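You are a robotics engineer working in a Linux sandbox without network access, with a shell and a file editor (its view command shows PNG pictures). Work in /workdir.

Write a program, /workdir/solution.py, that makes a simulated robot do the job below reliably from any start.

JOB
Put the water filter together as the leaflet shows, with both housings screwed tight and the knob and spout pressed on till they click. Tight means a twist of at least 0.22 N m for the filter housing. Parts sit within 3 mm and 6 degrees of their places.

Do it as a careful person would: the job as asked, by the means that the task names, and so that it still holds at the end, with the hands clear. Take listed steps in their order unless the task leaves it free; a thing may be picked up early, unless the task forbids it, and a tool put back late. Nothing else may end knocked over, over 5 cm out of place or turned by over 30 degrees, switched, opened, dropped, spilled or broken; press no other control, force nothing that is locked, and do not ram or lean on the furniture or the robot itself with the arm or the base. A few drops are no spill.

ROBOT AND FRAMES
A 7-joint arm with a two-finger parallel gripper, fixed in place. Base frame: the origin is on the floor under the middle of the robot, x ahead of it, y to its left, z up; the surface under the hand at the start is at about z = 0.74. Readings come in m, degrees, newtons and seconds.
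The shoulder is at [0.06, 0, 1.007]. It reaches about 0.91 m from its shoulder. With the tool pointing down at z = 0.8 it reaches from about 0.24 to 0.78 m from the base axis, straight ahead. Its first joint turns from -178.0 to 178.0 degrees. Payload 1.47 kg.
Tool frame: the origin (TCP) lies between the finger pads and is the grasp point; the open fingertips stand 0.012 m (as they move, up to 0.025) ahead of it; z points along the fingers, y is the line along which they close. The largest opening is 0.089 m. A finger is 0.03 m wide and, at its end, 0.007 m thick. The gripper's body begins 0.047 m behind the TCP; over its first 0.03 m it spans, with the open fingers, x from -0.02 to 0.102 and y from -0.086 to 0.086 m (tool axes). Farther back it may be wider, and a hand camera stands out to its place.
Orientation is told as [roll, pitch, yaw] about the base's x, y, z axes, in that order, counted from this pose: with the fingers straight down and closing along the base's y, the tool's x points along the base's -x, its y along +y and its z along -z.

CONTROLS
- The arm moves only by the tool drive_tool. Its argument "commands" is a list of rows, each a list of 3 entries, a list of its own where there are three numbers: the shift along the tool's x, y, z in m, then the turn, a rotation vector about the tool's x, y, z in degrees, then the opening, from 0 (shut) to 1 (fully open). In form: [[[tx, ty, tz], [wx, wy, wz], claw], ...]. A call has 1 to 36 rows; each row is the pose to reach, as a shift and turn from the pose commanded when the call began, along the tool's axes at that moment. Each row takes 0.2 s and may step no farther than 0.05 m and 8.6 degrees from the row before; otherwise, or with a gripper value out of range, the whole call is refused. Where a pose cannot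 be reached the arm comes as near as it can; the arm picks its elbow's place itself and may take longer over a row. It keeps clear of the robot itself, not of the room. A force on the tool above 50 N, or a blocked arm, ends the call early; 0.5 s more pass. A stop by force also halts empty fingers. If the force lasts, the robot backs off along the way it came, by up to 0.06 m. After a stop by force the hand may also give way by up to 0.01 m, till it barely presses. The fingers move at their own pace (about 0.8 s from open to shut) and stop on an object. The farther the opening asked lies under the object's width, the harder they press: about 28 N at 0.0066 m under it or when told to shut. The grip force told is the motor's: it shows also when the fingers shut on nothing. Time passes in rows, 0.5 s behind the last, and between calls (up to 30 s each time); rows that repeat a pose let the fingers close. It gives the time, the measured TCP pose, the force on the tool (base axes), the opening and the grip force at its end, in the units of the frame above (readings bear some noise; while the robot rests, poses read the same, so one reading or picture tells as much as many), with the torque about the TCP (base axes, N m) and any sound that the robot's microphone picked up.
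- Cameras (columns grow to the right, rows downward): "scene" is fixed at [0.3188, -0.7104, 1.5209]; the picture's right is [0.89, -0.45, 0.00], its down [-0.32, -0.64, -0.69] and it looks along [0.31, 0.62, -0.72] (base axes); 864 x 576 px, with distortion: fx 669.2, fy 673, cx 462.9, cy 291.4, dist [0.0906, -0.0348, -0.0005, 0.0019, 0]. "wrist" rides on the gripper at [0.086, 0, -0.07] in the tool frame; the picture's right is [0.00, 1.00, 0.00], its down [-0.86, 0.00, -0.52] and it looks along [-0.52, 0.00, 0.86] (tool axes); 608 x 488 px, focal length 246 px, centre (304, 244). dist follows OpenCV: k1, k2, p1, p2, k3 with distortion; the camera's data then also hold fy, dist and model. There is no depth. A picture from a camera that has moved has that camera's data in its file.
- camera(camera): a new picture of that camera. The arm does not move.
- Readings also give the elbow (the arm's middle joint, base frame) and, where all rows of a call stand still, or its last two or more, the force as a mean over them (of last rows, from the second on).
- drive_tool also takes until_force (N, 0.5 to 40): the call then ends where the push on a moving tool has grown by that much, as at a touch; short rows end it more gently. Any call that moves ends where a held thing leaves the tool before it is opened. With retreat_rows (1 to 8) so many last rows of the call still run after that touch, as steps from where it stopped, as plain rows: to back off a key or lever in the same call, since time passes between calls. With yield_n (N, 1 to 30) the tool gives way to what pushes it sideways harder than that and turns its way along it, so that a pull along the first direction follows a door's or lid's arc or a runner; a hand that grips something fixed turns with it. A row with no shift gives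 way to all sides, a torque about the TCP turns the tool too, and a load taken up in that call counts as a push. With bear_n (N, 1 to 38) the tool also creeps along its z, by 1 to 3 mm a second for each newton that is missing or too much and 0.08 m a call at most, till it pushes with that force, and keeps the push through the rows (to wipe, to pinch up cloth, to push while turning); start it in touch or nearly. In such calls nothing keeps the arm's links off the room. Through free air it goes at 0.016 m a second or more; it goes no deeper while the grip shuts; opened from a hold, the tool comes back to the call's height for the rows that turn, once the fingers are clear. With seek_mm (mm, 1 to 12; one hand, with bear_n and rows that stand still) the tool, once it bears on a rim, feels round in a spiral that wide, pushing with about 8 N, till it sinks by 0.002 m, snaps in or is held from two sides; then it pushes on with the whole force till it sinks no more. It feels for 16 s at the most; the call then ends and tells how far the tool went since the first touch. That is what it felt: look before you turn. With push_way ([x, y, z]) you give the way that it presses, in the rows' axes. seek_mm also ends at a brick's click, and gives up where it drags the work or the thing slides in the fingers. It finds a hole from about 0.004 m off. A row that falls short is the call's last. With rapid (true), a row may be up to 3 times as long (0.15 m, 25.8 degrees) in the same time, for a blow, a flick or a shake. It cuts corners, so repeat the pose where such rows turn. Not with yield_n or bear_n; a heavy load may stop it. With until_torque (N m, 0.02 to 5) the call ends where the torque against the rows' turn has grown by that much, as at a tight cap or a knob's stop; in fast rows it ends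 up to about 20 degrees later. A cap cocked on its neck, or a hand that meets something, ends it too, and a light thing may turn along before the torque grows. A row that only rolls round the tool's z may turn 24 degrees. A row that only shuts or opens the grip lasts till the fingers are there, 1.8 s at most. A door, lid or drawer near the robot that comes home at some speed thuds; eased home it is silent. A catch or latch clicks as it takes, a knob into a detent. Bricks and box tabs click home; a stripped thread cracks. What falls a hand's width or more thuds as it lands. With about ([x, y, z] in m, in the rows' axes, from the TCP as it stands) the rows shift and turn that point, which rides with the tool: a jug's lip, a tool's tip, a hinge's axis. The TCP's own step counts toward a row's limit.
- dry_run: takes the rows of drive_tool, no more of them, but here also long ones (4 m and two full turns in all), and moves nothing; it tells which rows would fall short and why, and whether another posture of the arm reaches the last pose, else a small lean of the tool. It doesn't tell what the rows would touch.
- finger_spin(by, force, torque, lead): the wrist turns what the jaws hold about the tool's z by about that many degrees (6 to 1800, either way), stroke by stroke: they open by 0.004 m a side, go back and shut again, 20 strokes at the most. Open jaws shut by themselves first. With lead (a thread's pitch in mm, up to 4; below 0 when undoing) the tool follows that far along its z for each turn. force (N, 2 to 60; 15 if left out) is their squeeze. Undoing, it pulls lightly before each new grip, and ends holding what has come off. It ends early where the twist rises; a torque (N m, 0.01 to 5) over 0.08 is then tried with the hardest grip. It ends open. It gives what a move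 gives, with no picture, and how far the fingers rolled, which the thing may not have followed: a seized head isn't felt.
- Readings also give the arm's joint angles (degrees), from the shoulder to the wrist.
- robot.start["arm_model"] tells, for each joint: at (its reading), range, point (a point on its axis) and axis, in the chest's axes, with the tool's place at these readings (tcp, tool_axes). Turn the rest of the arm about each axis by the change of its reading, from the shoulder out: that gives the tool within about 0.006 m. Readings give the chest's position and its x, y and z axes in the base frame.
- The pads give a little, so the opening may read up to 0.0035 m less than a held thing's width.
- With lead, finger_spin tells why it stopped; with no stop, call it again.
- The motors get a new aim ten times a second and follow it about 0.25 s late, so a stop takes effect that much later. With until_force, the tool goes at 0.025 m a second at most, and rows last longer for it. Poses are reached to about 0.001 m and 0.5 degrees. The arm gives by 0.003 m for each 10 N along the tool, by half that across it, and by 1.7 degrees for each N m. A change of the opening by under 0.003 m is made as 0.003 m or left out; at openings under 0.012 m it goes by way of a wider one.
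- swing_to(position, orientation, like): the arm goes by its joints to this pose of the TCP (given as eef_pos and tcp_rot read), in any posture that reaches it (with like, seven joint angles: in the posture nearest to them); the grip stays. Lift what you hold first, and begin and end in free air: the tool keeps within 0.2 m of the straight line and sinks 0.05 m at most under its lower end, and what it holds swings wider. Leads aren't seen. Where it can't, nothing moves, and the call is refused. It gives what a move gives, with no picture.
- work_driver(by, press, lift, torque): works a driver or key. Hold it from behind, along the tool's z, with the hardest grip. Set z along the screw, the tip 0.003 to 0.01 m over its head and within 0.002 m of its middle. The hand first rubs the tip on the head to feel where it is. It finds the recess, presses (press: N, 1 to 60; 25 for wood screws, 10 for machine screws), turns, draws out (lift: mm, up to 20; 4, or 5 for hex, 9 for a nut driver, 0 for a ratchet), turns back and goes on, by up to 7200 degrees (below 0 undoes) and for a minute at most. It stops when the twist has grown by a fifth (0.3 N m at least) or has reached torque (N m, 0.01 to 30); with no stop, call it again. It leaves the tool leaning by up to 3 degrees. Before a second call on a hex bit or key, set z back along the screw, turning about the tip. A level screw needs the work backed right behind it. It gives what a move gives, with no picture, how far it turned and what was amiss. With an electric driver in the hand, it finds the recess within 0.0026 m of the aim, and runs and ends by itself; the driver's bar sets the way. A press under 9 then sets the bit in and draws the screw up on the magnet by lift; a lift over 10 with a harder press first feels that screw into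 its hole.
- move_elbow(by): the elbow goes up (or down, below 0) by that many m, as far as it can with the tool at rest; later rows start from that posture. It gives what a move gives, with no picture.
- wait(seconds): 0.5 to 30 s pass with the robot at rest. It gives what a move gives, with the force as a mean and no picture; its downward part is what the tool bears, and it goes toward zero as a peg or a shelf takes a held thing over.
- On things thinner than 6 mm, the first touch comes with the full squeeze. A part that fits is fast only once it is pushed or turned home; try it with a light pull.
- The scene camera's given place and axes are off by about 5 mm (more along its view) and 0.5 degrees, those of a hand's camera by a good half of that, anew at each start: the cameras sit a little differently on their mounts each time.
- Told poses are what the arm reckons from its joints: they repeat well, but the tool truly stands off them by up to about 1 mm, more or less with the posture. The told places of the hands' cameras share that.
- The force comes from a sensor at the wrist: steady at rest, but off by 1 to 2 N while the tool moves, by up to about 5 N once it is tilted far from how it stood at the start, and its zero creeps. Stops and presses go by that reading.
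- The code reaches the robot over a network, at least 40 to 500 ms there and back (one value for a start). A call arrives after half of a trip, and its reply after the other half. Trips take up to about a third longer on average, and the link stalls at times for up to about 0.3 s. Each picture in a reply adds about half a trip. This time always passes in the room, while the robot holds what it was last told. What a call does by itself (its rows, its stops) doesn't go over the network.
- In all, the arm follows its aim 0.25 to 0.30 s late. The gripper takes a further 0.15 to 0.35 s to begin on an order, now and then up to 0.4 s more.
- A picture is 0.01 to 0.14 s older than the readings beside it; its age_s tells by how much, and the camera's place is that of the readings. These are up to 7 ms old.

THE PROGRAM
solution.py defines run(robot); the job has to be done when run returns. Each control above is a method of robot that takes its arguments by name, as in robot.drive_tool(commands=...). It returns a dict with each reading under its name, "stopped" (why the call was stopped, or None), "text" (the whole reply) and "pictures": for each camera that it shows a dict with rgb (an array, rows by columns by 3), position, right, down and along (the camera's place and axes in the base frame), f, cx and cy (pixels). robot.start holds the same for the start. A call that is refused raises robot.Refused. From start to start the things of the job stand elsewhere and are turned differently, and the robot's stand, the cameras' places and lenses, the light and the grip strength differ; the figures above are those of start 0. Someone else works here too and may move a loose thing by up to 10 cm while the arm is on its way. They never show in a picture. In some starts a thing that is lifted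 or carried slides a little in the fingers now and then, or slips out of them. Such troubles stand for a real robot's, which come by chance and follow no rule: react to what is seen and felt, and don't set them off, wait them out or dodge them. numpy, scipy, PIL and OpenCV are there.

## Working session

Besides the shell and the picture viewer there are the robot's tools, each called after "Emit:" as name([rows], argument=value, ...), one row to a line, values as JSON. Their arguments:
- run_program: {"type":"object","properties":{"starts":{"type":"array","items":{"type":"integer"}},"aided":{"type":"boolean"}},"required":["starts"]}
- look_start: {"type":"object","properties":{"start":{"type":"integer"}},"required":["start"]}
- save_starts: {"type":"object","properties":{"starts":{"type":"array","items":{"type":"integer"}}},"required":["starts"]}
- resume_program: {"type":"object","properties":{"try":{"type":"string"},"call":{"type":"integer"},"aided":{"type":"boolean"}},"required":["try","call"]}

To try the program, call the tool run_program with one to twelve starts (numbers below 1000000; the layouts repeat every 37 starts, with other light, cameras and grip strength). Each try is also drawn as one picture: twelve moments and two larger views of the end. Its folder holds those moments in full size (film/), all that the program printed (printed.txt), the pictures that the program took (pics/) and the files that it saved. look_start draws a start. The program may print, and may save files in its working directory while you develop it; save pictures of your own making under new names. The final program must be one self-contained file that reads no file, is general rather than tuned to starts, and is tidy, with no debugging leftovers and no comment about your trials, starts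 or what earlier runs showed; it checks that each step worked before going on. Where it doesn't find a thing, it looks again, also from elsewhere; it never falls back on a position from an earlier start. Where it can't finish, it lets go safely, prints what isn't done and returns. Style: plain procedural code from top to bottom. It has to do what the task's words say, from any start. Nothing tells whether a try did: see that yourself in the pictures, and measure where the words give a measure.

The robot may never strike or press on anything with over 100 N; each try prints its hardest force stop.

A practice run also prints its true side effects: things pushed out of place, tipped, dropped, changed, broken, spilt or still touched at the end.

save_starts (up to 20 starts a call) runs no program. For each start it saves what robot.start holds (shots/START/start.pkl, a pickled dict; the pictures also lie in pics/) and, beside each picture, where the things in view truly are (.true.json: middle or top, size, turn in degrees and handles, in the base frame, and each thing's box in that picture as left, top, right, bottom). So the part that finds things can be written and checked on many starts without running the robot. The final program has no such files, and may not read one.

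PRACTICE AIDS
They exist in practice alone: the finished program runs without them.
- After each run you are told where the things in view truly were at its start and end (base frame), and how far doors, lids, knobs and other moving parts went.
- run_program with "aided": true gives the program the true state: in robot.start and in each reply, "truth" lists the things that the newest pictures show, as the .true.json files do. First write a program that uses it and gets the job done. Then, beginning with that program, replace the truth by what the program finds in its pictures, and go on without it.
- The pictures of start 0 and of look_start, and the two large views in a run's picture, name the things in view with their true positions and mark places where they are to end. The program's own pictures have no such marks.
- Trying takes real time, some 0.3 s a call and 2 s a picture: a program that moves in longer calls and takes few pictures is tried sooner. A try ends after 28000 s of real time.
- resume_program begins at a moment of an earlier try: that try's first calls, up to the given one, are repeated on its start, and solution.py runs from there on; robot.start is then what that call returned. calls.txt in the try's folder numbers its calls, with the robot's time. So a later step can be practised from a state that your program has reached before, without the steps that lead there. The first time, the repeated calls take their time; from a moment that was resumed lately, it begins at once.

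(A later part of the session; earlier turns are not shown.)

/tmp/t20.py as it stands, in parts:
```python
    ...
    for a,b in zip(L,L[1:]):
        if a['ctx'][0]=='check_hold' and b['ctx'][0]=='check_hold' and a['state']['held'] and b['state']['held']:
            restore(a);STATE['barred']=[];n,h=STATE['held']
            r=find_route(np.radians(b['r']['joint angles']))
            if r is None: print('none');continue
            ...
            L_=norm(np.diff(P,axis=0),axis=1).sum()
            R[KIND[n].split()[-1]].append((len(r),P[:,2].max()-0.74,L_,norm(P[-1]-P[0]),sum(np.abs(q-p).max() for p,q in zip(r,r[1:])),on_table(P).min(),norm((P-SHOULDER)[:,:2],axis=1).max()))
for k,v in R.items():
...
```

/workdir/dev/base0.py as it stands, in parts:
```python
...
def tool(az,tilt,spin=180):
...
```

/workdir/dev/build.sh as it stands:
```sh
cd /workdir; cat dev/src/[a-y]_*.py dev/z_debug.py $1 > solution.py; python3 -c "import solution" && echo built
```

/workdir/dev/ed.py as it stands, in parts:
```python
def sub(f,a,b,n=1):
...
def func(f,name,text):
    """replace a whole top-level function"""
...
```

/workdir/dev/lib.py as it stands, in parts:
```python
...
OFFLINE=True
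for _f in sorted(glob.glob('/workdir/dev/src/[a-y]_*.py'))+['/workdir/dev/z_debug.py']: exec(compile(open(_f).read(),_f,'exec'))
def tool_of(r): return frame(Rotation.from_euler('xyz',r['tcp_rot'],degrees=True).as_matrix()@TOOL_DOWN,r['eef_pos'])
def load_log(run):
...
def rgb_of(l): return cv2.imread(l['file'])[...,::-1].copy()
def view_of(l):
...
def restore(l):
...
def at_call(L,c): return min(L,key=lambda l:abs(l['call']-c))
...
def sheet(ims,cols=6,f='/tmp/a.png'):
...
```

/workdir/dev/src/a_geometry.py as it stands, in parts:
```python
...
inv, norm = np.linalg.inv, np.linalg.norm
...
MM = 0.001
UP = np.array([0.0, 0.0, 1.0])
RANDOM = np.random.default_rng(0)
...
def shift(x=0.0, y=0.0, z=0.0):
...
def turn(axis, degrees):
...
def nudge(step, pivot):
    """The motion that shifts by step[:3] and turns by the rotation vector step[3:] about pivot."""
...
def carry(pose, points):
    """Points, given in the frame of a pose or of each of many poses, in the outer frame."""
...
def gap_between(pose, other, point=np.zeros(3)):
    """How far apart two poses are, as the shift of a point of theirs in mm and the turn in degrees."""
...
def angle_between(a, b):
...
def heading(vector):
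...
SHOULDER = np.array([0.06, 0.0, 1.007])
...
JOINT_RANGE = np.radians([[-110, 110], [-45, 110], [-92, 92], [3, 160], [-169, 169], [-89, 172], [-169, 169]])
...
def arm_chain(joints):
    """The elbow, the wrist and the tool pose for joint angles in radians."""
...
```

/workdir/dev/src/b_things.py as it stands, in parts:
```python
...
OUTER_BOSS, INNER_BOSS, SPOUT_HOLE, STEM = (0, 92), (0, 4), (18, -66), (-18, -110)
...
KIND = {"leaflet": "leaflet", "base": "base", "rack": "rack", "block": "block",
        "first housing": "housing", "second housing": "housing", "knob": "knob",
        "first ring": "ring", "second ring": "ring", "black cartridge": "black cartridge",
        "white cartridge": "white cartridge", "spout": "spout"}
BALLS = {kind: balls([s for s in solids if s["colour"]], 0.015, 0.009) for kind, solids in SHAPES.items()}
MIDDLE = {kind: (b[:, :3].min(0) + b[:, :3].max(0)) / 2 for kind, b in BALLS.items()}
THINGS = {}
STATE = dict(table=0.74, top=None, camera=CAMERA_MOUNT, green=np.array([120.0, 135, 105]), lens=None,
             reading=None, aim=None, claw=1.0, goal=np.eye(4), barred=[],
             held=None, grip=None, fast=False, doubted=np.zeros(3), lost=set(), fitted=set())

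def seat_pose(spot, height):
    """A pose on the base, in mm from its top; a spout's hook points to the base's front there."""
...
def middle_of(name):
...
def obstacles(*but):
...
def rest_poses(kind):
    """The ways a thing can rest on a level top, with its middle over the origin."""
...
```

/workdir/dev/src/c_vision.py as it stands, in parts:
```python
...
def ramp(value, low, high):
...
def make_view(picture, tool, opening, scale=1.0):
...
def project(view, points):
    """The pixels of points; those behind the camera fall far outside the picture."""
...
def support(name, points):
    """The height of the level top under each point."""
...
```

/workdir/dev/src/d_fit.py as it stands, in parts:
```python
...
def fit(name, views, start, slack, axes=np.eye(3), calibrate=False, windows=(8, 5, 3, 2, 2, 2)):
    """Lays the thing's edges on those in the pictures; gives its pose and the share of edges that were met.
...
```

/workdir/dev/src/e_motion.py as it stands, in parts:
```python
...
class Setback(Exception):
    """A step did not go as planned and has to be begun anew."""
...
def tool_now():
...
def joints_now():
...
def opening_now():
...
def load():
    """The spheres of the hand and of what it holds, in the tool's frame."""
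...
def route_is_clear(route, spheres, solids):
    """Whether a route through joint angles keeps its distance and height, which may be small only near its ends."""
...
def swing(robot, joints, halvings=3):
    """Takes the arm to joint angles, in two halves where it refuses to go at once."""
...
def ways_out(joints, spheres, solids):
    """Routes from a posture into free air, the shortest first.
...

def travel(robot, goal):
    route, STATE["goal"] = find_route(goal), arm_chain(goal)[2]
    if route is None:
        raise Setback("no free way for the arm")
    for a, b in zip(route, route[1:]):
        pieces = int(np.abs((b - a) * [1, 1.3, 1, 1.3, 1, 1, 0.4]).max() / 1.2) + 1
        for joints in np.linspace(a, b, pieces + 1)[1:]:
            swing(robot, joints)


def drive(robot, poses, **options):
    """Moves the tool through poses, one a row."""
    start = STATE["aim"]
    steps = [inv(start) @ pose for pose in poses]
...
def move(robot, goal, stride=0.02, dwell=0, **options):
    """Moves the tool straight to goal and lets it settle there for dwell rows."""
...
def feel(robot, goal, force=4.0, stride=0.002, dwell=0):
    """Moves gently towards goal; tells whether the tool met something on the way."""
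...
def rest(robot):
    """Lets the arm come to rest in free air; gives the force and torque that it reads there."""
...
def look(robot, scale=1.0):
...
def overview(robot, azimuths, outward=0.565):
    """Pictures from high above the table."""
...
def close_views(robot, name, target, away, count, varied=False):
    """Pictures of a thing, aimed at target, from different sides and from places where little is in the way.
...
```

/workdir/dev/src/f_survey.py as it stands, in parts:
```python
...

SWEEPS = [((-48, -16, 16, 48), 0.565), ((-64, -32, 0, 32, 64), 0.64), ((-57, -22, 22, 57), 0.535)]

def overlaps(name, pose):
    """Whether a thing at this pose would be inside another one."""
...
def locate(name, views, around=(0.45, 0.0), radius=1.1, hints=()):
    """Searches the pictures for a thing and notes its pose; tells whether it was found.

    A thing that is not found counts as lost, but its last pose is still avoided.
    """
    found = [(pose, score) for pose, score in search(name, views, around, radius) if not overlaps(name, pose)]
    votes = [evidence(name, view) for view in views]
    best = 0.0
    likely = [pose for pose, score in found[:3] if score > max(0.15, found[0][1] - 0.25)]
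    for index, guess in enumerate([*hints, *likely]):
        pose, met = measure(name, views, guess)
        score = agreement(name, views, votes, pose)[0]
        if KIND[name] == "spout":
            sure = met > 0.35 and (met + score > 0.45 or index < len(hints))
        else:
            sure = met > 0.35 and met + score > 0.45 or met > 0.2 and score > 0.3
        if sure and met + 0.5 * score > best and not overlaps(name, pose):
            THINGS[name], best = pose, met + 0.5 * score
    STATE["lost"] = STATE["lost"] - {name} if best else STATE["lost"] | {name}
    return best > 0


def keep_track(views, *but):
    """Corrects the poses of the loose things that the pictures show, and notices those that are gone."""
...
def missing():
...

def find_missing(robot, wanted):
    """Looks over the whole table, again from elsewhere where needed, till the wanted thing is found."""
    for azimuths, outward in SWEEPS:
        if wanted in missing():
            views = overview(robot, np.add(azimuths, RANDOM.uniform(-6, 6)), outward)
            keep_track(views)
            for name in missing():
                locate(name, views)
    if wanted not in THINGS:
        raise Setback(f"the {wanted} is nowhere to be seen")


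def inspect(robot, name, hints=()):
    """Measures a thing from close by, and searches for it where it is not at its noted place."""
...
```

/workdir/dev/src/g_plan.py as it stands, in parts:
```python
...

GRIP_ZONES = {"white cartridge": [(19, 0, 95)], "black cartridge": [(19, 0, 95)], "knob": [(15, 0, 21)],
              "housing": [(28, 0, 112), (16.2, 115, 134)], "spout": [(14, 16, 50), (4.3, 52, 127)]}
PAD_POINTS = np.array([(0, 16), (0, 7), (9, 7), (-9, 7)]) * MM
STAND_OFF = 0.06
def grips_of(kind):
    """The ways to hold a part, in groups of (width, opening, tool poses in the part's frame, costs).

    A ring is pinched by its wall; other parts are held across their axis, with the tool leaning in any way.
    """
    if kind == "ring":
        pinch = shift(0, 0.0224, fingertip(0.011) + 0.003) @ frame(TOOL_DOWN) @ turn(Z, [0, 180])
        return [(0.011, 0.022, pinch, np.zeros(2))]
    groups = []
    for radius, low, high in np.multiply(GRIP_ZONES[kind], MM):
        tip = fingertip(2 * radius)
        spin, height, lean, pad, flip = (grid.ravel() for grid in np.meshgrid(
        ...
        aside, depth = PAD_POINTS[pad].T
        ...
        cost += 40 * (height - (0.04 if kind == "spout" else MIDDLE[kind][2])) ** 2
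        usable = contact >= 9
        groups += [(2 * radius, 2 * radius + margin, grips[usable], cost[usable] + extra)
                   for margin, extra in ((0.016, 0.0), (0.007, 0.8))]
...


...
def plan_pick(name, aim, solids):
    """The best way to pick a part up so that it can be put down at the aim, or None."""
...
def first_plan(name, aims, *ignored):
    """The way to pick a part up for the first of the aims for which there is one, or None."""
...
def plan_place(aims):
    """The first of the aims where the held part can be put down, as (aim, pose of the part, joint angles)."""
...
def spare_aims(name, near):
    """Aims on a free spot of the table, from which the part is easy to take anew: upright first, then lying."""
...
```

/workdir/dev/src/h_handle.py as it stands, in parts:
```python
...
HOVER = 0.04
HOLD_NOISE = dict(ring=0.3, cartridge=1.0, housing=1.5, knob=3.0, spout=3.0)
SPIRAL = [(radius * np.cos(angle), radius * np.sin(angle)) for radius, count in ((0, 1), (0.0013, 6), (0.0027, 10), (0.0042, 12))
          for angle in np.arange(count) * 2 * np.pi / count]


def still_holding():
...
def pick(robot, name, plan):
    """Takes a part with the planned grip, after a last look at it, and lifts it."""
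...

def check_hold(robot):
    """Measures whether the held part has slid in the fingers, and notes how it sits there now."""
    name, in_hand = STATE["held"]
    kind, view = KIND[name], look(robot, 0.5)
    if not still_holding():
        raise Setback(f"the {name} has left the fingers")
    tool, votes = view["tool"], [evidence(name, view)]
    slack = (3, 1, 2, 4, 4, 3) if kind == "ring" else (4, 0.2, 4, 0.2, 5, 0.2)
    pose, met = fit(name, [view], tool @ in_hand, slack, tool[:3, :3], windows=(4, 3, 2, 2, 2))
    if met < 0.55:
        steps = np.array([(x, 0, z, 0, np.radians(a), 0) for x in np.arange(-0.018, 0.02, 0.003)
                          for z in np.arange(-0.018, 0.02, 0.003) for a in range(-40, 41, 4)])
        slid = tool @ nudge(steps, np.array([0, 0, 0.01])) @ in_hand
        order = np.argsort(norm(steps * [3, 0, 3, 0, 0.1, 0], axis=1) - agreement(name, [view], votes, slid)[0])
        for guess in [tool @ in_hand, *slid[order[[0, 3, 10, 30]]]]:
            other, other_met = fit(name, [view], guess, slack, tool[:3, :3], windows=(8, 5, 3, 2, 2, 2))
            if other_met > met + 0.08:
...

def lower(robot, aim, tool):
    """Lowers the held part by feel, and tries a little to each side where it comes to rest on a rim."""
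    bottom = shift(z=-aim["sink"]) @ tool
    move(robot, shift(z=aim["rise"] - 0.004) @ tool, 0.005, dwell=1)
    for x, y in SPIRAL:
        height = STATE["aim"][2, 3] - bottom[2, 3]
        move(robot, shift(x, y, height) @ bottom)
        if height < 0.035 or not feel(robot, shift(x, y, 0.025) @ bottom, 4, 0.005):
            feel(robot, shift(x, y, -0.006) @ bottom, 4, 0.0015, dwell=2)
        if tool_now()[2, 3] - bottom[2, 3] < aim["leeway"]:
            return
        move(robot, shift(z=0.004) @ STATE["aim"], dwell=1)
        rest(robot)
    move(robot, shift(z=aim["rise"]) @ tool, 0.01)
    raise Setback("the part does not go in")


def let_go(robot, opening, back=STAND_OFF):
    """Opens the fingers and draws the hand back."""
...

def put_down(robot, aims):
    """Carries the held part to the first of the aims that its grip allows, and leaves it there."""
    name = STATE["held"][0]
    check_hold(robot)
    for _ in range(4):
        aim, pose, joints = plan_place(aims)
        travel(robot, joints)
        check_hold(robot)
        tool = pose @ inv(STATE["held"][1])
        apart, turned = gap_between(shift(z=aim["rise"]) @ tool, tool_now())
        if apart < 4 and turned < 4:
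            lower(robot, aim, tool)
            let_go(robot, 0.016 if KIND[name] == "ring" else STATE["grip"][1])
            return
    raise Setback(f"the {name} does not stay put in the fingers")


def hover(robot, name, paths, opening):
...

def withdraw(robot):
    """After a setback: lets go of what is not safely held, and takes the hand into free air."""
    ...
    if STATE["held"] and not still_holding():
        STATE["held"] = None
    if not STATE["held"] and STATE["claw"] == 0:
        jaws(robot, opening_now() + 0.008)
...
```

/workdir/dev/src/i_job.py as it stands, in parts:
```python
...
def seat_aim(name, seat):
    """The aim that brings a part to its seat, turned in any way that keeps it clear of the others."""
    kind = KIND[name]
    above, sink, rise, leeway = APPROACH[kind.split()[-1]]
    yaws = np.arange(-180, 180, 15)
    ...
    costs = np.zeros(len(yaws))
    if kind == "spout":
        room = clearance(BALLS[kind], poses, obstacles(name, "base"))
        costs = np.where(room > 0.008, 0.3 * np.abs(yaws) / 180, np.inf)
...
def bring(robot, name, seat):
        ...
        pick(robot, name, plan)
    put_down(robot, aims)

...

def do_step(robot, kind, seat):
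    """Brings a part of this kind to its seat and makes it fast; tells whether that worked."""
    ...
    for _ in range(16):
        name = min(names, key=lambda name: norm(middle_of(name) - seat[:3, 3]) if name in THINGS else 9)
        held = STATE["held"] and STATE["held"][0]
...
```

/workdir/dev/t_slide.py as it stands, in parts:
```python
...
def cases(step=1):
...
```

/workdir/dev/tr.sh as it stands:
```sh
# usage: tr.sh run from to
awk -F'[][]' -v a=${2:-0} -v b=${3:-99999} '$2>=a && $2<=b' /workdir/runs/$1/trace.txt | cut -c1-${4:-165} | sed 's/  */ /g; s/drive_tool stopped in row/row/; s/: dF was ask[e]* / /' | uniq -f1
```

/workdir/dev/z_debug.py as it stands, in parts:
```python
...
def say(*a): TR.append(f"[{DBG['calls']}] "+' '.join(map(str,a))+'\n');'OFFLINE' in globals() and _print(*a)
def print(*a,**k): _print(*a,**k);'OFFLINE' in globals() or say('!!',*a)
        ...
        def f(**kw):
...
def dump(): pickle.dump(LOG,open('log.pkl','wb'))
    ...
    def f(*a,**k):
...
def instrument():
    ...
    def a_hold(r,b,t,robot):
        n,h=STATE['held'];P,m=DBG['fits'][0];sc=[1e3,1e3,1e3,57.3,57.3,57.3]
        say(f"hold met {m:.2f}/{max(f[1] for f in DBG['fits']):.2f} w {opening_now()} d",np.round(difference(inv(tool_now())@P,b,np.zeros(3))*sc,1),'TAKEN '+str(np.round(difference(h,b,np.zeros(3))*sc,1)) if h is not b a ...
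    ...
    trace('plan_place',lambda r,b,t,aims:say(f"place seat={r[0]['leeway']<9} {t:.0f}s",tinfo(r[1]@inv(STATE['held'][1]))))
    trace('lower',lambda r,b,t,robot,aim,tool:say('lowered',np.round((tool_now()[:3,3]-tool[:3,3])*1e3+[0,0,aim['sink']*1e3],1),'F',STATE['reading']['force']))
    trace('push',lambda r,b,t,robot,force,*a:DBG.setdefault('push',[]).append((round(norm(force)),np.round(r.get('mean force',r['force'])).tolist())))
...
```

View /tmp/a.png

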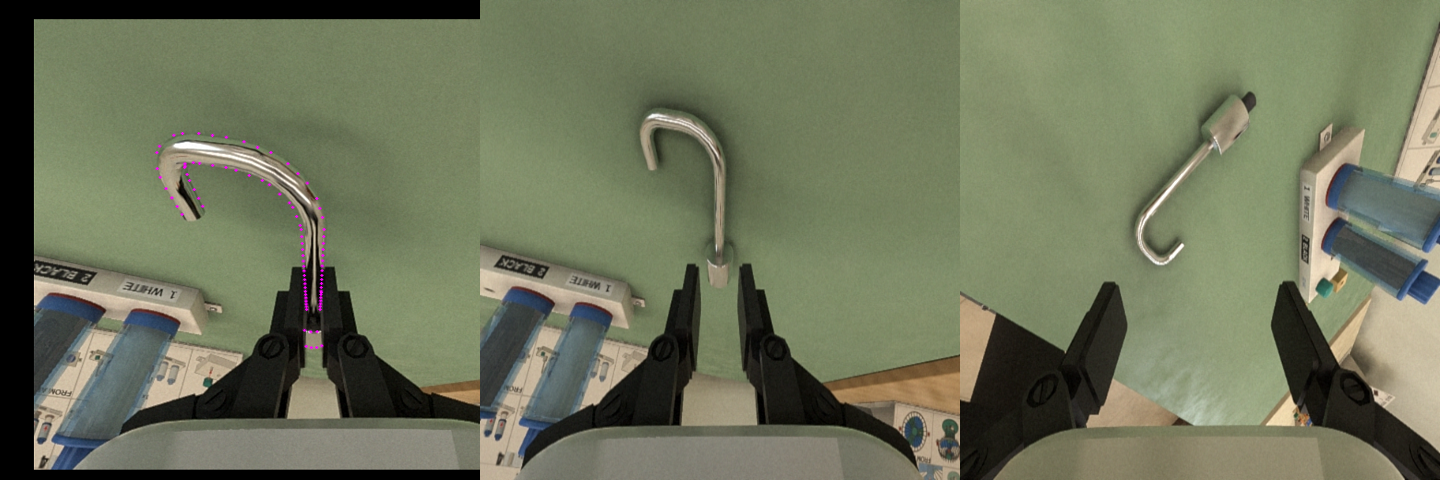

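```bash
cd /workdir && bash dev/tr.sh 019_start1 292 420 | head -24; sed -n 486,492p runs/024_start10/calls.txt
```

```text
[292] inspect 1s second housing at [0.7356 0.3155 0.7676] tilt 90.0 err [ 0.7 -0.1 -0.4] true tilt 90 yaw -104.0
[292] plan second housing seat=True 0s cost 1.82 w 0.056/0.072 lean 80 tcp [15.9134 0. 26.1671] tilt 22 yz 0.34 xz -0.16 spare 0.040
[300] row 8: the held thing left the tool; the commanded pose is z=0.8219 F=[0.2, 0.2, 0.2] w=0.0443
[300] !! trying again: stopped in row 8: the held thing left the tool; the commanded pose is now the measured one
[303] find_missing second housing ['second housing']
[324] inspect 4s second housing at [0.861 0.268 0.7676] tilt 90.0 err [ 1.2 -0.6 -0.4] true tilt 90 yaw 164.0
[324] plan second housing seat=True 0s None
[324] plan second housing seat=False 0s None
[324] plan second housing seat=False 0s cost 1.69 w 0.056/0.072 lean 110 tcp [16.7713 0. 23.7233] tilt 28 yz 0.34 xz 0.32 spare 0.007
[333] picked met 0.59 w 0.0542 dz -0.3
[335] hold met 0.66/0.66 w 0.0542 d [-0.5 0. 0.8 -0. 0.5 0.1] err [ 0.2 -0.7 -0.2] true tilt 90 yaw 164.0
[335] place seat=False 0s tilt 20 yz 0.00 xz 0.34 spare 0.164
[340] hold met 0.68/0.68 w 0.0542 d [-0.6 0. 0.8 -0. 0.6 0.1] err [ 0.9 -1. -0.6] true tilt 90 yaw -135.0
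[344] row 20 z=0.7837 F=[0.1, 0.7, 0.6] w=0.0542
[344] lowered [-0.1 0.4 -0.3] F [0.1, 0.7, 0.6]
[356] inspect 1s second housing at [0.5174 0.2052 0.7676] tilt 90.0 err [ 0.9 -0.1 -0.4] true tilt 90 yaw -135.0
[356] plan second housing seat=True 1s cost 1.05 w 0.056/0.072 lean 60 tcp [12.6197 0. 76.536 ] tilt 30 yz 0.00 xz -0.50 spare 0.252
[366] picked met 0.59 w 0.0539 dz -0.3
[368] hold met 0.80/0.80 w 0.0539 d [ 0.1 0.3 -0. 0.1 0.4 0.2] err [ 1.9 -1.8 -0.3] true tilt 90 yaw -135.0
[368] place seat=True 0s tilt 60 yz 0.00 xz 0.87 spare 0.172
[373] hold met 0.81/0.81 w 0.0539 d [ 0.1 0.3 -0.4 0.2 -0.3 0.3] err [ 0.1 0.1 -2.1] true tilt 0 yaw 165.0
[377] row 19 z=0.8565 F=[0.1, -0.2, 1.0] w=0.0539
[377] lowered [-0.1 -0.4 -0. ] F [0.1, -0.2, 1.0]
[390] inspect 2s second housing at [ 0.6408 -0.0957 0.8434] tilt 0.5 err [ 0.6 0.2 -1. ] true tilt 0 yaw 165.0
486 996.7 s drive_tool
487 999.3 s drive_tool
488 1000.5 s wait
489 1000.7 s camera
490 1002.5 s swing_to
491 1003.7 s wait
492 1005.1 s drive_tool
```

```bash
cd /workdir && cat > /tmp/t22.py <<'EOF'
exec(open('/workdir/dev/lib.py').read())
for run in sorted(os.listdir('runs')):
    if run[:3] not in('018','019','024'): continue
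    L=load_log(run);seen={}
    print(run,end=': ')
    for l in L:
        for t in l['truth'] or []:
            c=np.array(t['centre']);S=seen.setdefault(t['name'],[])
            if not any(norm(c-s)<0.006 for s in S):
                base=l['things'].get('base')
                onbase=base is not None and (np.abs(carry(inv(base),c)[:2])<[0.03,0.13]).all()
                if len(S)>=(2 if t['name'] in('sealing ring','filter housing') else 1) and c[2]<0.79 and not onbase and norm(c-l['r']['eef_pos'])>0.07: print(f"[{l['call']}] {t['name'].split()[-1]} {c.tolist()} d={min(norm(c-s) for s in S):.3f}",end='; ')
                S.append(c)
    print()
print({t['name'] for l in L for t in l['truth'] or []})
EOF
python3 /tmp/t22.py
```

```text
018_start1: 
018_start18: [125] ring [0.517, -0.204, 0.742] d=0.040; [192] knob [0.343, 0.254, 0.751] d=0.040; [397] cartridge [0.343, 0.531, 0.787] d=0.041; [462] cartridge [0.359, -0.201, 0.787] d=0.041; [590] knob [0.344, 0.222, 0.751] d=0.032; 
018_start2: 
018_start21: 
018_start3: 
018_start6: [468] spout [0.456, 0.313, 0.751] d=0.042; 
019_start0: 
019_start1: [307] housing [0.861, 0.272, 0.768] d=0.134; [351] housing [0.514, 0.208, 0.768] d=0.043; [513] spout [0.517, 0.209, 0.751] d=0.043; 
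019_start18: [96] spout [0.518, -0.2, 0.751] d=0.046; 
019_start2: 
019_start21: [59] knob [0.452, -0.265, 0.751] d=0.096; 
019_start3: [176] spout [0.373, -0.393, 0.751] d=0.043; 
024_start10: [472] spout [0.482, 0.27, 0.75] d=0.040; 
024_start11: [447] spout [0.483, 0.269, 0.751] d=0.043; 
024_start12: [303] housing [0.872, 0.609, 0.768] d=0.216; 
024_start13: [558] spout [0.433, 0.333, 0.751] d=0.062; 
024_start4: [350] knob [0.771, -0.221, 0.751] d=0.094; 
024_start7: 
024_start8: [73] ring [0.725, 0.116, 0.747] d=0.324; [73] housing [0.704, 0.227, 0.768] d=0.021; 
024_start9: [74] ring [0.518, -0.078, 0.75] d=0.029; 
{'filter housing', 'white filter cartridge', 'spout', 'leaflet', 'tap knob', 'sealing ring', 'black filter cartridge'}
```

```bash
cd /workdir && cat > /tmp/t23.py <<'EOF'
exec(open('/workdir/dev/t_slide.py').read())
# collect raw results so that decision rules can be compared quickly
rng=np.random.default_rng(1);out=[]
for run,l,n,nom in cases():
    if KIND[n]=='ring': continue
    restore(l);v=make_view(dict(l['pic'],rgb=rgb_of(l)),tool_now(),opening_now(),0.5);tool=v['tool']
    for slid in (0,1,1):
        a=rng.uniform(0,6.28);r=rng.uniform(0.003,0.009)*slid
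        h=shift(r*np.cos(a),0,r*np.sin(a))@nom
        m0=fit(n,[v],tool@h,(0.3,0.2,0.3,0.1,0.1,0.1),tool[:3,:3],windows=(2,2))[1]
        res=[]
        for x,z in [(0,0)]+[(0.006*np.cos(a),0.006*np.sin(a)) for a in np.arange(6)*np.pi/3]:
            pose,met=fit(n,[v],tool@shift(x,0,z)@h,(4,0.2,4,0.1,0.1,0.1),tool[:3,:3],windows=(4,3,2,2))
            res.append((met,gap_between(pose,tool@h)[0],(inv(nom)@inv(tool)@pose)[:3,3]*1e3))
        out.append((KIND[n].split()[-1],slid,m0,(inv(nom)@h)[:3,3]*1e3,res,run,l['call']))
pickle.dump(out,open('/tmp/hold.pkl','wb'))
EOF
time python3 /tmp/t23.py; cat > /tmp/t24.py <<'EOF'
import pickle,numpy as np
out=pickle.load(open('/tmp/hold.pkl','rb'))
for k in ('cartridge','knob','housing','spout'):
  print(k)
  for margin,per in ((0,0.008),(0.04,0.008),(0.08,0.008),(0.12,0.008),(0.04,0.02),(0.08,0.02),(0.16,0.008)):
    s=f'  {margin} {per}'
    for slid in (0,1):
        E=[]
        for kk,sl,m0,e0,res,run,call in out:
            if kk!=k or sl!=slid: continue
            c=[(m0+margin,e0)]+[(m-per*d,e) for m,d,e in res]
            e=max(c,key=lambda x:x[0])[1];E.append((np.hypot(*e[:2]),abs(e[2])))
        E=np.array(E);s+=f' | slid{slid} n={len(E)} aside {np.round(np.percentile(E[:,0],[50,90,100]),1)} along {np.round(np.percentile(E[:,1],[90,100]),1)}'
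    print(s)
EOF
python3 /tmp/t24.py
```

```text
cartridge
  0 0.008 | slid0 n=59 aside [0.  0.6 1.6] along [0.5 1.1] | slid1 n=118 aside [0.5 1.  2.5] along [0.7 6. ]
  0.04 0.008 | slid0 n=59 aside [0. 0. 0.] along [0. 0.] | slid1 n=118 aside [0.5 1.  3.2] along [0.7 6. ]
  0.08 0.008 | slid0 n=59 aside [0. 0. 0.] along [0. 0.] | slid1 n=118 aside [0.5 1.1 4.5] along [1.4 6. ]
  0.12 0.008 | slid0 n=59 aside [0. 0. 0.] along [0. 0.] | slid1 n=118 aside [0.5 1.7 5. ] along [4.  7.4]
  0.04 0.02 | slid0 n=59 aside [0. 0. 0.] along [0. 0.] | slid1 n=118 aside [0.5 1.4 5. ] along [3.  8.7]
  0.08 0.02 | slid0 n=59 aside [0. 0. 0.] along [0. 0.] | slid1 n=118 aside [0.6 2.2 7. ] along [6.5 8.7]
  0.16 0.008 | slid0 n=59 aside [0. 0. 0.] along [0. 0.] | slid1 n=118 aside [0.5 2.2 5. ] along [5.9 8.7]
knob
  0 0.008 | slid0 n=36 aside [0.  1.  1.4] along [1.2 1.6] | slid1 n=72 aside [0.7 1.5 4.5] along [2.  6.3]
  0.04 0.008 | slid0 n=36 aside [0.  0.  1.4] along [0. 0.] | slid1 n=72 aside [0.7 1.6 4.5] along [2.  6.3]
  0.08 0.008 | slid0 n=36 aside [0. 0. 0.] along [0. 0.] | slid1 n=72 aside [0.7 1.6 4.5] along [2.1 6.3]
  0.12 0.008 | slid0 n=36 aside [0. 0. 0.] along [0. 0.] | slid1 n=72 aside [0.7 1.6 4.5] along [2.2 6.3]
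  0.04 0.02 | slid0 n=36 aside [0. 0. 0.] along [0. 0.] | slid1 n=72 aside [0.9 1.7 4.5] along [2.1 6.3]
  0.08 0.02 | slid0 n=36 aside [0. 0. 0.] along [0. 0.] | slid1 n=72 aside [0.9 1.8 4.5] along [2.6 6.3]
  0.16 0.008 | slid0 n=36 aside [0. 0. 0.] along [0. 0.] | slid1 n=72 aside [0.7 1.8 4.5] along [2.8 6.3]
housing
  0 0.008 | slid0 n=64 aside [0.3 2.1 3.3] along [1.9 4.3] | slid1 n=128 aside [0.5 2.7 5.3] along [3.5 5.6]
  0.04 0.008 | slid0 n=64 aside [0.  0.8 3.3] along [0.8 4. ] | slid1 n=128 aside [0.5 2.7 5.3] along [3.6 8.4]
  0.08 0.008 | slid0 n=64 aside [0.  0.  3.1] along [0.  2.5] | slid1 n=128 aside [0.5 2.8 5.9] along [3.9 8.4]
  0.12 0.008 | slid0 n=64 aside [0.  0.  2.3] along [0.  2.5] | slid1 n=128 aside [0.5 3.2 5.9] along [4.  8.4]
  0.04 0.02 | slid0 n=64 aside [0.  0.4 3.1] along [0.2 2.5] | slid1 n=128 aside [0.5 3.2 5.9] along [4.1 9.2]
  0.08 0.02 | slid0 n=64 aside [0.  0.  2.3] along [0.  2.5] | slid1 n=128 aside [0.5 3.4 5.9] along [4.8 9.2]
  0.16 0.008 | slid0 n=64 aside [0.  0.  2.3] along [0.  2.5] | slid1 n=128 aside [0.5 3.3 5.9] along [4.4 8.4]
spout
  0 0.008 | slid0 n=41 aside [0.4 2.6 7.7] along [1.3 5.1] | slid1 n=82 aside [ 1.1  4.6 12.9] along [3.5 6.6]
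  0.04 0.008 | slid0 n=41 aside [0.  1.5 7.7] along [0.8 1.3] | slid1 n=82 aside [ 1.1  4.6 12.9] along [4.  7.8]
  0.08 0.008 | slid0 n=41 aside [0. 0. 5.] along [0.  0.5] | slid1 n=82 aside [ 1.2  4.4 12.9] along [4.  7.8]
  0.12 0.008 | slid0 n=41 aside [0. 0. 5.] along [0.  0.5] | slid1 n=82 aside [ 1.5  4.5 10.3] along [4.9 8.1]
  0.04 0.02 | slid0 n=41 aside [0.  0.3 5. ] along [0.  0.8] | slid1 n=82 aside [ 1.6  4.6 10.3] along [5.2 8.1]
  0.08 0.02 | slid0 n=41 aside [0. 0. 5.] along [0.  0.5] | slid1 n=82 aside [1.8 4.9 8.1] along [6.4 8.1]
  0.16 0.008 | slid0 n=41 aside [0. 0. 5.] along [0. 0.] | slid1 n=82 aside [2.  5.7 8.1] along [6.1 8.1]
real	1m21.346s
user	1m20.998s
sys	0m0.105s
```

```bash
cd /workdir && cat > /tmp/e1.py <<'EOF'
exec(open('/workdir/dev/ed.py').read())
func('h_','check_hold','''
def check_hold(robot):
    """Measures whether the held part has slid in the fingers, and notes how it sits there now."""
    name, in_hand = STATE["held"]
    view = look(robot, 0.5)
    if not still_holding():
        raise Setback(f"the {name} has left the fingers")
    tool = view["tool"]
    slack, margin = ((3, 1, 2, 4, 4, 3), 0) if KIND[name] == "ring" else ((4, 0.2, 4, 0.1, 0.1, 0.1), 0.08)
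    best = fit(name, [view], tool @ in_hand, (0.3, 0.2, 0.3, 0.1, 0.1, 0.1), tool[:3, :3], windows=(2, 2))[1] + margin
    for x, z in circles((0, 1), (0.006, 6)):
        pose, met = fit(name, [view], tool @ shift(x, 0, z) @ in_hand, slack, tool[:3, :3], windows=(4, 3, 2, 2))
        score = met - 0.008 * gap_between(pose, tool @ in_hand)[0]
        if score > max(best, 0.25):
            STATE["held"], best = (name, inv(tool) @ pose), score
''')
sub('h_','''HOLD_NOISE = dict(ring=0.3, cartridge=1.0, housing=1.5, knob=3.0, spout=3.0)
SPIRAL = [(radius * np.cos(angle), radius * np.sin(angle)) for radius, count in ((0, 1), (0.0013, 6), (0.0027, 10), (0.0042, 12))
          for angle in np.arange(count) * 2 * np.pi / count]
''','''

def circles(*sizes):
    """Points spread round the origin, on circles given as (radius, count)."""
    return [(radius * np.cos(angle), radius * np.sin(angle))
            for radius, count in sizes for angle in np.arange(count) * 2 * np.pi / count]
''')
func('h_','lower','''
def lower(robot, aim, tool):
    """Lowers the held part by feel, trying to each side where it rests on a rim; tells whether it went in."""
    bottom = shift(z=-aim["sink"]) @ tool
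    move(robot, shift(z=aim["rise"] - 0.004) @ tool, 0.005, dwell=1)
    for x, y in circles((0, 1), (0.0013, 6), (0.0027, 10), (0.0042, 12)):
        height = STATE["aim"][2, 3] - bottom[2, 3]
        move(robot, shift(x, y, height) @ bottom)
        if height < 0.035 or not feel(robot, shift(x, y, 0.025) @ bottom, 4, 0.005):
            feel(robot, shift(x, y, -0.006) @ bottom, 4, 0.0015, dwell=2)
        if tool_now()[2, 3] - bottom[2, 3] < aim["leeway"]:
            return True
        move(robot, shift(z=0.004) @ STATE["aim"], dwell=1)
        rest(robot)
    move(robot, shift(z=aim["rise"]) @ tool, 0.01)
    return False
''')
func('h_','put_down','''
def put_down(robot, aims):
    """Carries the held part to the first of the aims that its grip allows, and leaves it there."""
    name = STATE["held"][0]
    check_hold(robot)
    for _ in range(6):
        aim, pose, joints = plan_place(aims)
        travel(robot, joints)
        check_hold(robot)
        tool = pose @ inv(STATE["held"][1])
        if max(gap_between(shift(z=aim["rise"]) @ tool, tool_now())) < 4:
            if lower(robot, aim, tool):
                return let_go(robot, 0.016 if KIND[name] == "ring" else STATE["grip"][1])
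            print(f"the {name} does not go in, and is taken anew")
            aims = aims[1:]
    raise Setback(f"the {name} does not stay put in the fingers")
''')
func('e_','find_route','''
def low_routes(start, goal):
    """Routes that keep the held part low and well within reach, the lowest first."""
    name, in_hand = STATE["held"]
    point = carry(in_hand, MIDDLE[KIND[name]])
    ends = carry(arm_chain(np.array([start, goal]))[2], point) - SHOULDER * [1, 1, 0]
    ends = np.c_[heading(ends), norm(ends[:, :2], axis=1), ends[:, 2]]
    shares = np.r_[0, np.linspace(0, 1, 17), 1]
    azimuth, reach, height = (ends[0] + shares[:, None] * (ends[1] - ends[0])).T
    reach -= ramp(-np.abs(shares - 0.5), -0.5, -0.3) * np.maximum(reach - 0.55, 0)
    for level in STATE["table"] + np.arange(0.12, 0.33, 0.025):
        height[1:-1] = np.maximum(height[1:-1], level)
        wanted = carry(turn(Z, azimuth) @ shift(reach, 0, height), np.zeros(3)) + SHOULDER * [1, 1, 0]
        route = start + shares[:, None] * (goal - start)
        for _ in range(10):
            places = carry(arm_chain(route)[2], point)
            slopes = (carry(arm_chain(route[:, None] + 1e-6 * np.eye(7))[2], point) - places[:, None]) / 1e-6
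            pull = np.linalg.solve(slopes.transpose(0, 2, 1) @ slopes + 0.01 * np.eye(3), (wanted - places)[..., None])
            route[1:-1] = np.clip(route + (slopes @ pull)[..., 0], *JOINT_RANGE.T)[1:-1]
        yield list(route)


def find_route(goal):
    """A way through free air to the joint angles goal, or None."""
    spheres, solids, start = load(), obstacles(), joints_now()
    far = gap_between(*arm_chain(np.array([start, goal]))[2])[0] > 50
    for route in [*(low_routes(start, goal) if STATE["held"] and far else []), [start, goal]]:
        if route_is_clear(route, spheres, solids):
            return route
    outs, ins = ways_out(start, spheres, solids), ways_out(goal, spheres, solids)
    for first, last in sorted(np.ndindex(len(outs), len(ins)), key=sum)[1:]:
        route = outs[first] + ins[last][::-1]
        if route_is_clear(route, spheres, solids):
            return route
    return None
''')
func('e_','travel','''
def travel(robot, goal):
    """Takes the arm to joint angles through free air; a held part is carried slowly, in short swings."""
    route, STATE["goal"] = find_route(goal), arm_chain(goal)[2]
    if route is None:
        raise Setback("no free way for the arm")
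    for a, b in zip(route, route[1:]):
        pieces = np.abs((b - a) * [1, 1.3, 1, 1.3, 1, 1, 0.4]).max() / 1.2
        if STATE["held"]:
            pieces = np.divide(gap_between(*arm_chain(np.array([a, b]))[2]), (35, 15)).max()
        for joints in np.linspace(a, b, int(pieces) + 2)[1:]:
            swing(robot, joints)
''')
EOF
python3 /tmp/e1.py; sed -i "s/r=find_route(np.radians(b\['r'\]\['joint angles'\]))/t0=time.time();r=find_route(np.radians(b['r']['joint angles']));dt=time.time()-t0/; s/axis=1).max()))/axis=1).max(),dt))/" /tmp/t20.py; python3 /tmp/t20.py
```

```text
ring
[[19.    0.15  0.49  0.33  0.91  0.32  0.62  0.02]
 [19.    0.15  0.53  0.37  1.04  0.27  0.66  0.02]
 [19.    0.14  0.54  0.35  1.07  0.26  0.69  0.02]
 [19.    0.14  0.51  0.34  0.89  0.29  0.63  0.02]
 [19.    0.12  0.47  0.34  1.3   0.32  0.69  0.02]
 [19.    0.12  0.46  0.34  0.99  0.34  0.64  0.02]
 [19.    0.12  0.45  0.35  0.88  0.32  0.62  0.02]
 [19.    0.12  0.45  0.34  0.84  0.34  0.56  0.02]
 [19.    0.12  0.44  0.34  0.85  0.34  0.56  0.02]]
median [19.      0.1202  0.4564  0.3433  0.898   0.3293  0.5907  0.0219]
cartridge
[[19.    0.22  0.48  0.27  0.9   0.32  0.53  0.03]
 [19.    0.22  0.44  0.22  0.8   0.36  0.57  0.03]
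 [19.    0.22  0.48  0.18  1.43  0.31  0.75  0.04]
 [19.    0.22  0.4   0.15  0.88  0.34  0.65  0.03]
 [19.    0.22  0.45  0.23  0.84  0.25  0.59  0.03]
 [19.    0.22  0.39  0.17  1.74  0.26  0.53  0.03]
 [19.    0.22  0.42  0.2   0.75  0.32  0.6   0.03]
 [19.    0.22  0.51  0.24  1.33  0.34  0.72  0.03]
 [19.    0.19  0.55  0.21  1.34  0.26  0.76  0.03]]
median [19.      0.1697  0.3994  0.2     0.878   0.2902  0.6114  0.0271]
housing
[[19.    0.27  0.69  0.39  4.17  0.24  0.83  0.09]
 [19.    0.27  0.62  0.4   2.94  0.33  0.57  0.07]
 [19.    0.27  0.73  0.44  3.6   0.2   0.86  0.09]
 [19.    0.27  0.71  0.44  3.27  0.27  0.78  0.08]
 [19.    0.27  0.55  0.33  3.29  0.28  0.59  0.08]
 [19.    0.27  0.63  0.42  2.22  0.31  0.59  0.06]
 [19.    0.27  0.57  0.36  2.41  0.26  0.59  0.06]
 [19.    0.25  0.61  0.26  3.98  0.21  0.85  0.08]
 [19.    0.25  0.39  0.2   2.86  0.28  0.69  0.06]]
median [19.      0.2456  0.5458  0.2718  2.9063  0.2803  0.6842  0.0586]
knob
[[ 4.    0.45  0.89  0.14  5.16  0.23  0.64  0.25]
 [19.    0.2   0.43  0.15  1.17  0.37  0.65  0.03]
 [19.    0.15  0.62  0.32  2.56  0.21  0.87  0.03]
 [19.    0.15  0.5   0.3   1.2   0.29  0.69  0.02]
 [19.    0.15  0.51  0.28  1.7   0.31  0.78  0.02]
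 [19.    0.15  0.39  0.12  1.16  0.33  0.71  0.03]
 [19.    0.14  0.53  0.32  1.32  0.3   0.7   0.03]
 [19.    0.14  0.54  0.33  1.58  0.31  0.75  0.02]
 [19.    0.12  0.25  0.09  0.67  0.36  0.64  0.02]]
median [19.      0.1452  0.5002  0.2751  1.1953  0.2978  0.6858  0.0249]
spout
[[ 5.    0.47  0.79  0.11  3.79  0.32  0.54  0.19]
 [19.    0.3   0.67  0.18  4.29  0.33  0.73  0.06]
 [19.    0.27  0.74  0.38  2.45  0.23  0.53  0.04]
 [19.    0.27  0.74  0.38  3.02  0.23  0.53  0.05]
 [19.    0.27  0.74  0.36  2.14  0.23  0.67  0.04]
 [19.    0.27  0.75  0.39  3.39  0.26  0.6   0.05]
 [19.    0.27  0.71  0.34  3.2   0.18  0.63  0.04]
 [19.    0.25  0.7   0.39  3.15  0.28  0.54  0.04]
 [ 4.    0.24  0.69  0.21  2.79  0.18  0.67  0.14]]
median [19.      0.2197  0.7041  0.3474  2.5903  0.2592  0.5982  0.0357]
```

```bash
cd /workdir && cat > /tmp/e2.py <<'EOF'
exec(open('/workdir/dev/ed.py').read())
sub('f_','''    best = 0.0
    likely''','''    best, noted = 0.0, middle_of(name) if name in THINGS else np.zeros(3)
    likely''')
sub('f_','''        if sure and met + 0.5 * score > best and not overlaps(name, pose):
            THINGS[name], best = pose, met + 0.5 * score
''','''        merit = met + 0.5 * score + 0.4 * (kind in TWINS and norm(carry(pose, MIDDLE[kind]) - noted) < 0.04)
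        if sure and merit > best and not overlaps(name, pose):
            THINGS[name], best = pose, merit
''')
sub('f_','''    found = [(pose, score) for pose, score in search''','''    kind = KIND[name]
    found = [(pose, score) for pose, score in search''')
sub('f_','''        if KIND[name] == "spout":
            sure''','''        if kind == "spout":
            sure''')
sub('f_','''SWEEPS = [''','''TWINS = ("ring", "housing")
SWEEPS = [''')
func('f_','find_missing','''
def find_missing(robot, wanted):
    """Looks over the whole table for all that has gone missing, and from elsewhere too for the wanted thing."""
    for azimuths, outward in SWEEPS:
        if wanted in missing() or set(missing()) - STATE["sought"]:
            views = overview(robot, np.add(azimuths, RANDOM.uniform(-6, 6)), outward)
            keep_track(views)
            for name in missing():
                locate(name, views)
        STATE["sought"] = set(missing())
    if wanted not in THINGS:
        raise Setback(f"the {wanted} is nowhere to be seen")
''')
sub('b_','lost=set(), fitted=set())','lost=set(), sought=set(), fitted=set())')
sub('h_','''        STATE["held"] = None
    if not STATE["held"] and STATE["claw"] == 0:''','''        note_fall()
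    if not STATE["held"] and STATE["claw"] == 0:''')
sub('h_','''def withdraw(robot):''','''def note_fall():
    """Notes that the held part has slipped out: it counts as lost, and as lying right below the hand."""
    name, in_hand = STATE["held"]
    points = carry(tool_now() @ in_hand, BALLS[KIND[name]][:, :3])
    fall = (points[:, 2] - BALLS[KIND[name]][:, 3] - support(name, points)).min()
    THINGS[name], STATE["held"] = shift(z=-fall) @ tool_now() @ in_hand, None
    STATE["lost"].add(name)


def withdraw(robot):''')
sub('i_','''def do_step(robot''','''def remoteness(name, seat):
    """How far a part is from a seat; one that sits on the other boss, or has not been seen, is farthest."""
    if name not in THINGS:
        return np.inf
    apart = [norm((middle_of(name) - pose[:3, 3])[:2])
             for pose in (seat, seat_pose(OUTER_BOSS, 0), seat_pose(INNER_BOSS, 0))]
    return apart[0] + (min(apart) < 0.02 < apart[0])


def do_step(robot''')
sub('i_','key=lambda name: norm(middle_of(name) - seat[:3, 3]) if name in THINGS else 9)','key=lambda name: remoteness(name, seat))')
sub('/workdir/dev/z_debug.py',"P,m=DBG['fits'][0]","m=DBG['fits'][0][1];P=max(DBG['fits'][1:],key=lambda f:f[1])[0]")
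sub('/workdir/dev/z_debug.py',"say('lowered',","say('lowered',r,")
EOF
python3 /tmp/e2.py; bash dev/build.sh; cat > /tmp/t25.py <<'EOF'
exec(open('/workdir/dev/lib.py').read())
ims=[]
for run in ('024_start10','024_start11','024_start13','019_start2'):
    L=load_log(run);k=0
    for l in L:
        if l['ctx'][:2] in(('inspect','knob'),('pick','knob')) and k<3:
            restore(l);v=view_of(l);k+=1
            t=[t for t in l['truth'] if 'knob' in t['name']]
            if not t: continue
            c=project(v,np.array(t[0]['centre']));h=36;s=120/h
            ims.append(cv2.warpAffine(v['rgb'],np.array([[s,0,120-s*c[0]],[0,s,120-s*c[1]]]),(240,240),flags=cv2.INTER_CUBIC))
sheet(ims,6)
EOF
python3 /tmp/t25.py
```

```text
built
```

View /tmp/a.png

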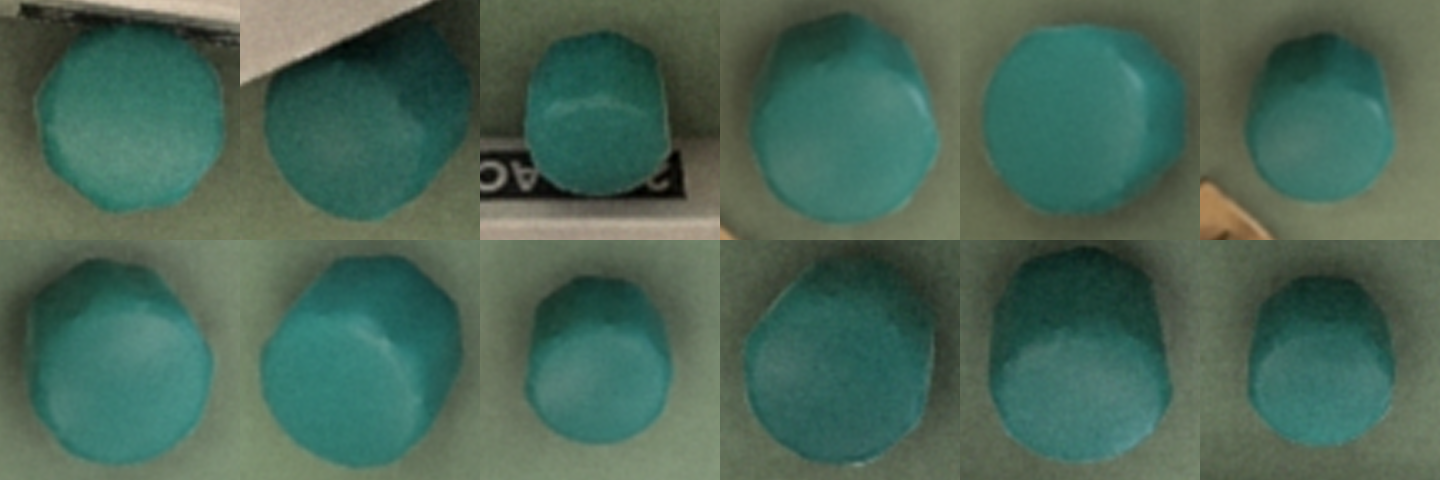

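```bash
cd /workdir && grep -n "knob\|=====" runs/024_start11/trace.txt | cut -c1-150; cat > /tmp/b2.py <<'EOF'
def test(robot):
    n='knob';inspect(robot,n)
    aims=spare_aims(n,middle_of(n))[1:]
    pick(robot,n,first_plan(n,aims));put_down(robot,aims)
    inspect(robot,n)
    for k in range(2): close_views(robot,n,middle_of(n),0.14,3)
    aims=spare_aims(n,middle_of(n))[:1]
    aims[0]['poses']=aims[0]['poses']@nudge([0,0,0,np.pi,0,0],MIDDLE[n])
    pick(robot,n,first_plan(n,aims));put_down(robot,aims)
    for k in range(2): close_views(robot,n,middle_of(n),0.14,3)
EOF
python3 dev/mk.py 024_start11 345 /tmp/b2.py
```

```text
13:[89] ===== ring True t=148
24:[130] ===== ring True t=203
35:[168] ===== white cartridge True t=256
46:[209] ===== black cartridge True t=312
62:[274] ===== housing True t=496
78:[334] ===== housing True t=677
79:[343] inspect 1s knob at [ 0.5675 -0.4582  0.7508] tilt 0.0 err [-0.5 -0.2  0.8] true tilt 0 yaw -93.0
80:[343] plan knob seat=True 0s cost 0.97 w 0.030/0.046 lean 0 tcp [ 0.      0.     32.6297] tilt 0 yz 0.00 xz 0.00 spare 0.039
91:[386] inspect 1s knob at [ 0.5719 -0.1601  0.7788] tilt 0.0 err [-0.1 -0.1 -1.2] true tilt 0 yaw -93.0
96:[408] inspect 1s knob at [ 0.572  -0.1599  0.7788] tilt 0.0 err [0.  0.1 0.8] true tilt 0 yaw -92.0
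98:[408] ===== knob True t=777
125:[529] ===== spout True t=958
built
resume at call 343 ('inspect', 'knob')
```

Emit:
resume_program(try="runs/024_start11", call=343, aided=true)

```text
start 11: the program ran to its end; ended at 697 s after 10 calls; force stops 0; side effects: none; picture: runs/026_start11/film.png
truly, at the start (base frame, m): sealing ring middle [0.54, -0.295, 0.754], turned -90.0 degrees; white filter cartridge middle [0.543, 0.145, 0.787], turned 6.0 degrees; sealing ring middle [0.54, -0.385, 0.754], turned -90.0 degrees; black filter cartridge middle [0.524, 0.207, 0.787], turned -166.0 degrees; filter housing middle [0.522, 0.312, 0.768], turned 104.0 degrees; filter housing middle [0.676, 0.177, 0.768], turned 167.0 degrees; spout middle [0.469, -0.031, 0.751], turned 74.0 degrees; tap knob middle [0.568, -0.458, 0.751], turned -93.0 degrees
truly, at the end (base frame, m): white filter cartridge middle [0.59, 0.042, 0.83], turned 6.0 degrees; black filter cartridge middle [0.59, -0.046, 0.83], turned -171.0 degrees; filter housing middle [0.59, -0.046, 0.839], turned -106.0 degrees; filter housing middle [0.59, 0.042, 0.839], turned 153.0 degrees; tap knob middle [0.568, -0.458, 0.751], turned -93.0 degrees
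[353] inspect 1s knob at [ 0.5679 -0.4582  0.7508] tilt 0.0 err [-0.1 -0.2  0.8] true tilt 0 yaw -93.0
[353] plan knob seat=False 1s None

Traceback (most recent call last):
  File "solution.py", line 1735, in run
    try: _run(spy(robot))
         ~~~~^^^^^^^^^^^^
  File "solution.py", line 1754, in _run
    try: test(robot)
         ~~~~^^^^^^^
  File "solution.py", line 1742, in test
    pick(robot,n,first_plan(n,aims));put_down(robot,aims)
    ~~~~^^^^^^^^^^^^^^^^^^^^^^^^^^^^
  File "solution.py", line 1703, in f
    try: r=g(*a,**k)
           ~^^^^^^^^
  File "solution.py", line 1290, in pick
    jaws(robot, plan["opening"])
                ~~~~^^^^^^^^^^^
TypeError: 'NoneType' object is not subscriptable
cpu 2 pics 2
```

```bash
cd /workdir && cat > /tmp/t26.py <<'EOF'
exec(open('/workdir/dev/lib.py').read())
L=load_log('024_start11');l=at_call(L,343);restore(l);STATE['barred']=[];n='knob';seat=seat_pose(STEM,0)
rng=np.random.default_rng(0)
flip=nudge([0,0,0,np.pi,0,0],MIDDLE[n])
for mode in ('lying','over'):
  for spot in ((0.45,-0.15),(0.68,-0.3),(0.47,0.25)):
    s=''
    for yaw in (range(0,360,45) if mode=='lying' else [0]):
        r=rest_poses(n);THINGS[n]=shift(*spot,0.74)@turn(Z,yaw)@(r[1] if mode=='lying' else r[0]@flip)
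        aims=[seat_aim(n,seat)]+spare_aims(n,carry(THINGS['base'],(-0.2,0,0)))
        P=[plan_pick(n,a,obstacles(n)) for a in aims]
        s+=' | '+' '.join('--' if p is None else f"{p['cost']:.1f}/{angle_between(p['grip'][:3,2],-UP):.0f}" for p in P)
    print(mode,spot,s)
EOF
python3 /tmp/t26.py
```

```text
lying (0.45, -0.15)  | -- -- 1.1/90 | -- -- 1.1/90 | -- -- 1.2/90 | -- -- 1.1/90 | -- -- 1.0/90 | -- -- 1.0/90 | -- -- 1.0/90 | -- -- 1.0/90
lying (0.68, -0.3)  | -- -- -- | -- -- -- | -- -- -- | -- -- -- | -- -- -- | -- -- -- | -- -- -- | -- -- --
lying (0.47, 0.25)  | -- -- 1.0/90 | -- -- 1.0/90 | -- -- 1.1/90 | -- -- 1.2/90 | -- -- 1.1/90 | -- -- 1.0/90 | -- -- 1.0/90 | -- -- 1.0/90
over (0.45, -0.15)  | -- -- --
over (0.68, -0.3)  | -- -- --
over (0.47, 0.25)  | -- -- --
```

```bash
cd /workdir && cat > /tmp/e3.py <<'EOF'
exec(open('/workdir/dev/ed.py').read())
sub('g_','PAD_POINTS = np.array([(0, 16), (0, 7), (9, 7), (-9, 7)]) * MM','PAD_POINTS = np.array([(0, 16), (0, 7), (9, 7), (-9, 7), (0, 3.5)]) * MM')
sub('g_','''        usable = contact >= 9
''','''        usable = (contact >= 9) & ((depth > 0.005) | (kind == "knob"))
''')
sub('g_','"knob": [(15, 0, 21)]','"knob": [(15, 0, 21.5)]')
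EOF
python3 /tmp/e3.py; sed -i 's/(0.68,-0.3)/(0.6,-0.5)/' /tmp/t26.py; python3 /tmp/t26.py
```

```text
lying (0.45, -0.15)  | 2.7/80 -- 0.5/90 | 2.7/80 -- 0.6/90 | 2.7/80 -- 0.6/90 | 2.7/80 -- 0.6/90 | 2.7/80 -- 0.5/90 | 3.0/80 -- 0.5/90 | 3.0/80 -- 0.5/90 | 2.7/80 -- 0.5/90
lying (0.6, -0.5)  | -- -- 1.4/100 | -- -- 1.2/100 | -- -- 1.4/100 | -- -- 1.2/90 | 3.0/80 -- 1.1/80 | 2.8/80 -- 0.9/80 | 2.9/80 -- 1.0/80 | -- -- 1.2/90
lying (0.47, 0.25)  | 2.7/80 -- 0.5/90 | 2.6/80 -- 0.5/90 | 2.7/80 -- 0.6/90 | 2.7/80 -- 0.6/90 | 2.7/80 -- 0.6/90 | 2.7/80 -- 0.5/90 | 2.8/80 -- 0.5/90 | 2.8/80 -- 0.5/90
over (0.45, -0.15)  | -- -- --
over (0.6, -0.5)  | -- -- --
over (0.47, 0.25)  | -- -- --
```

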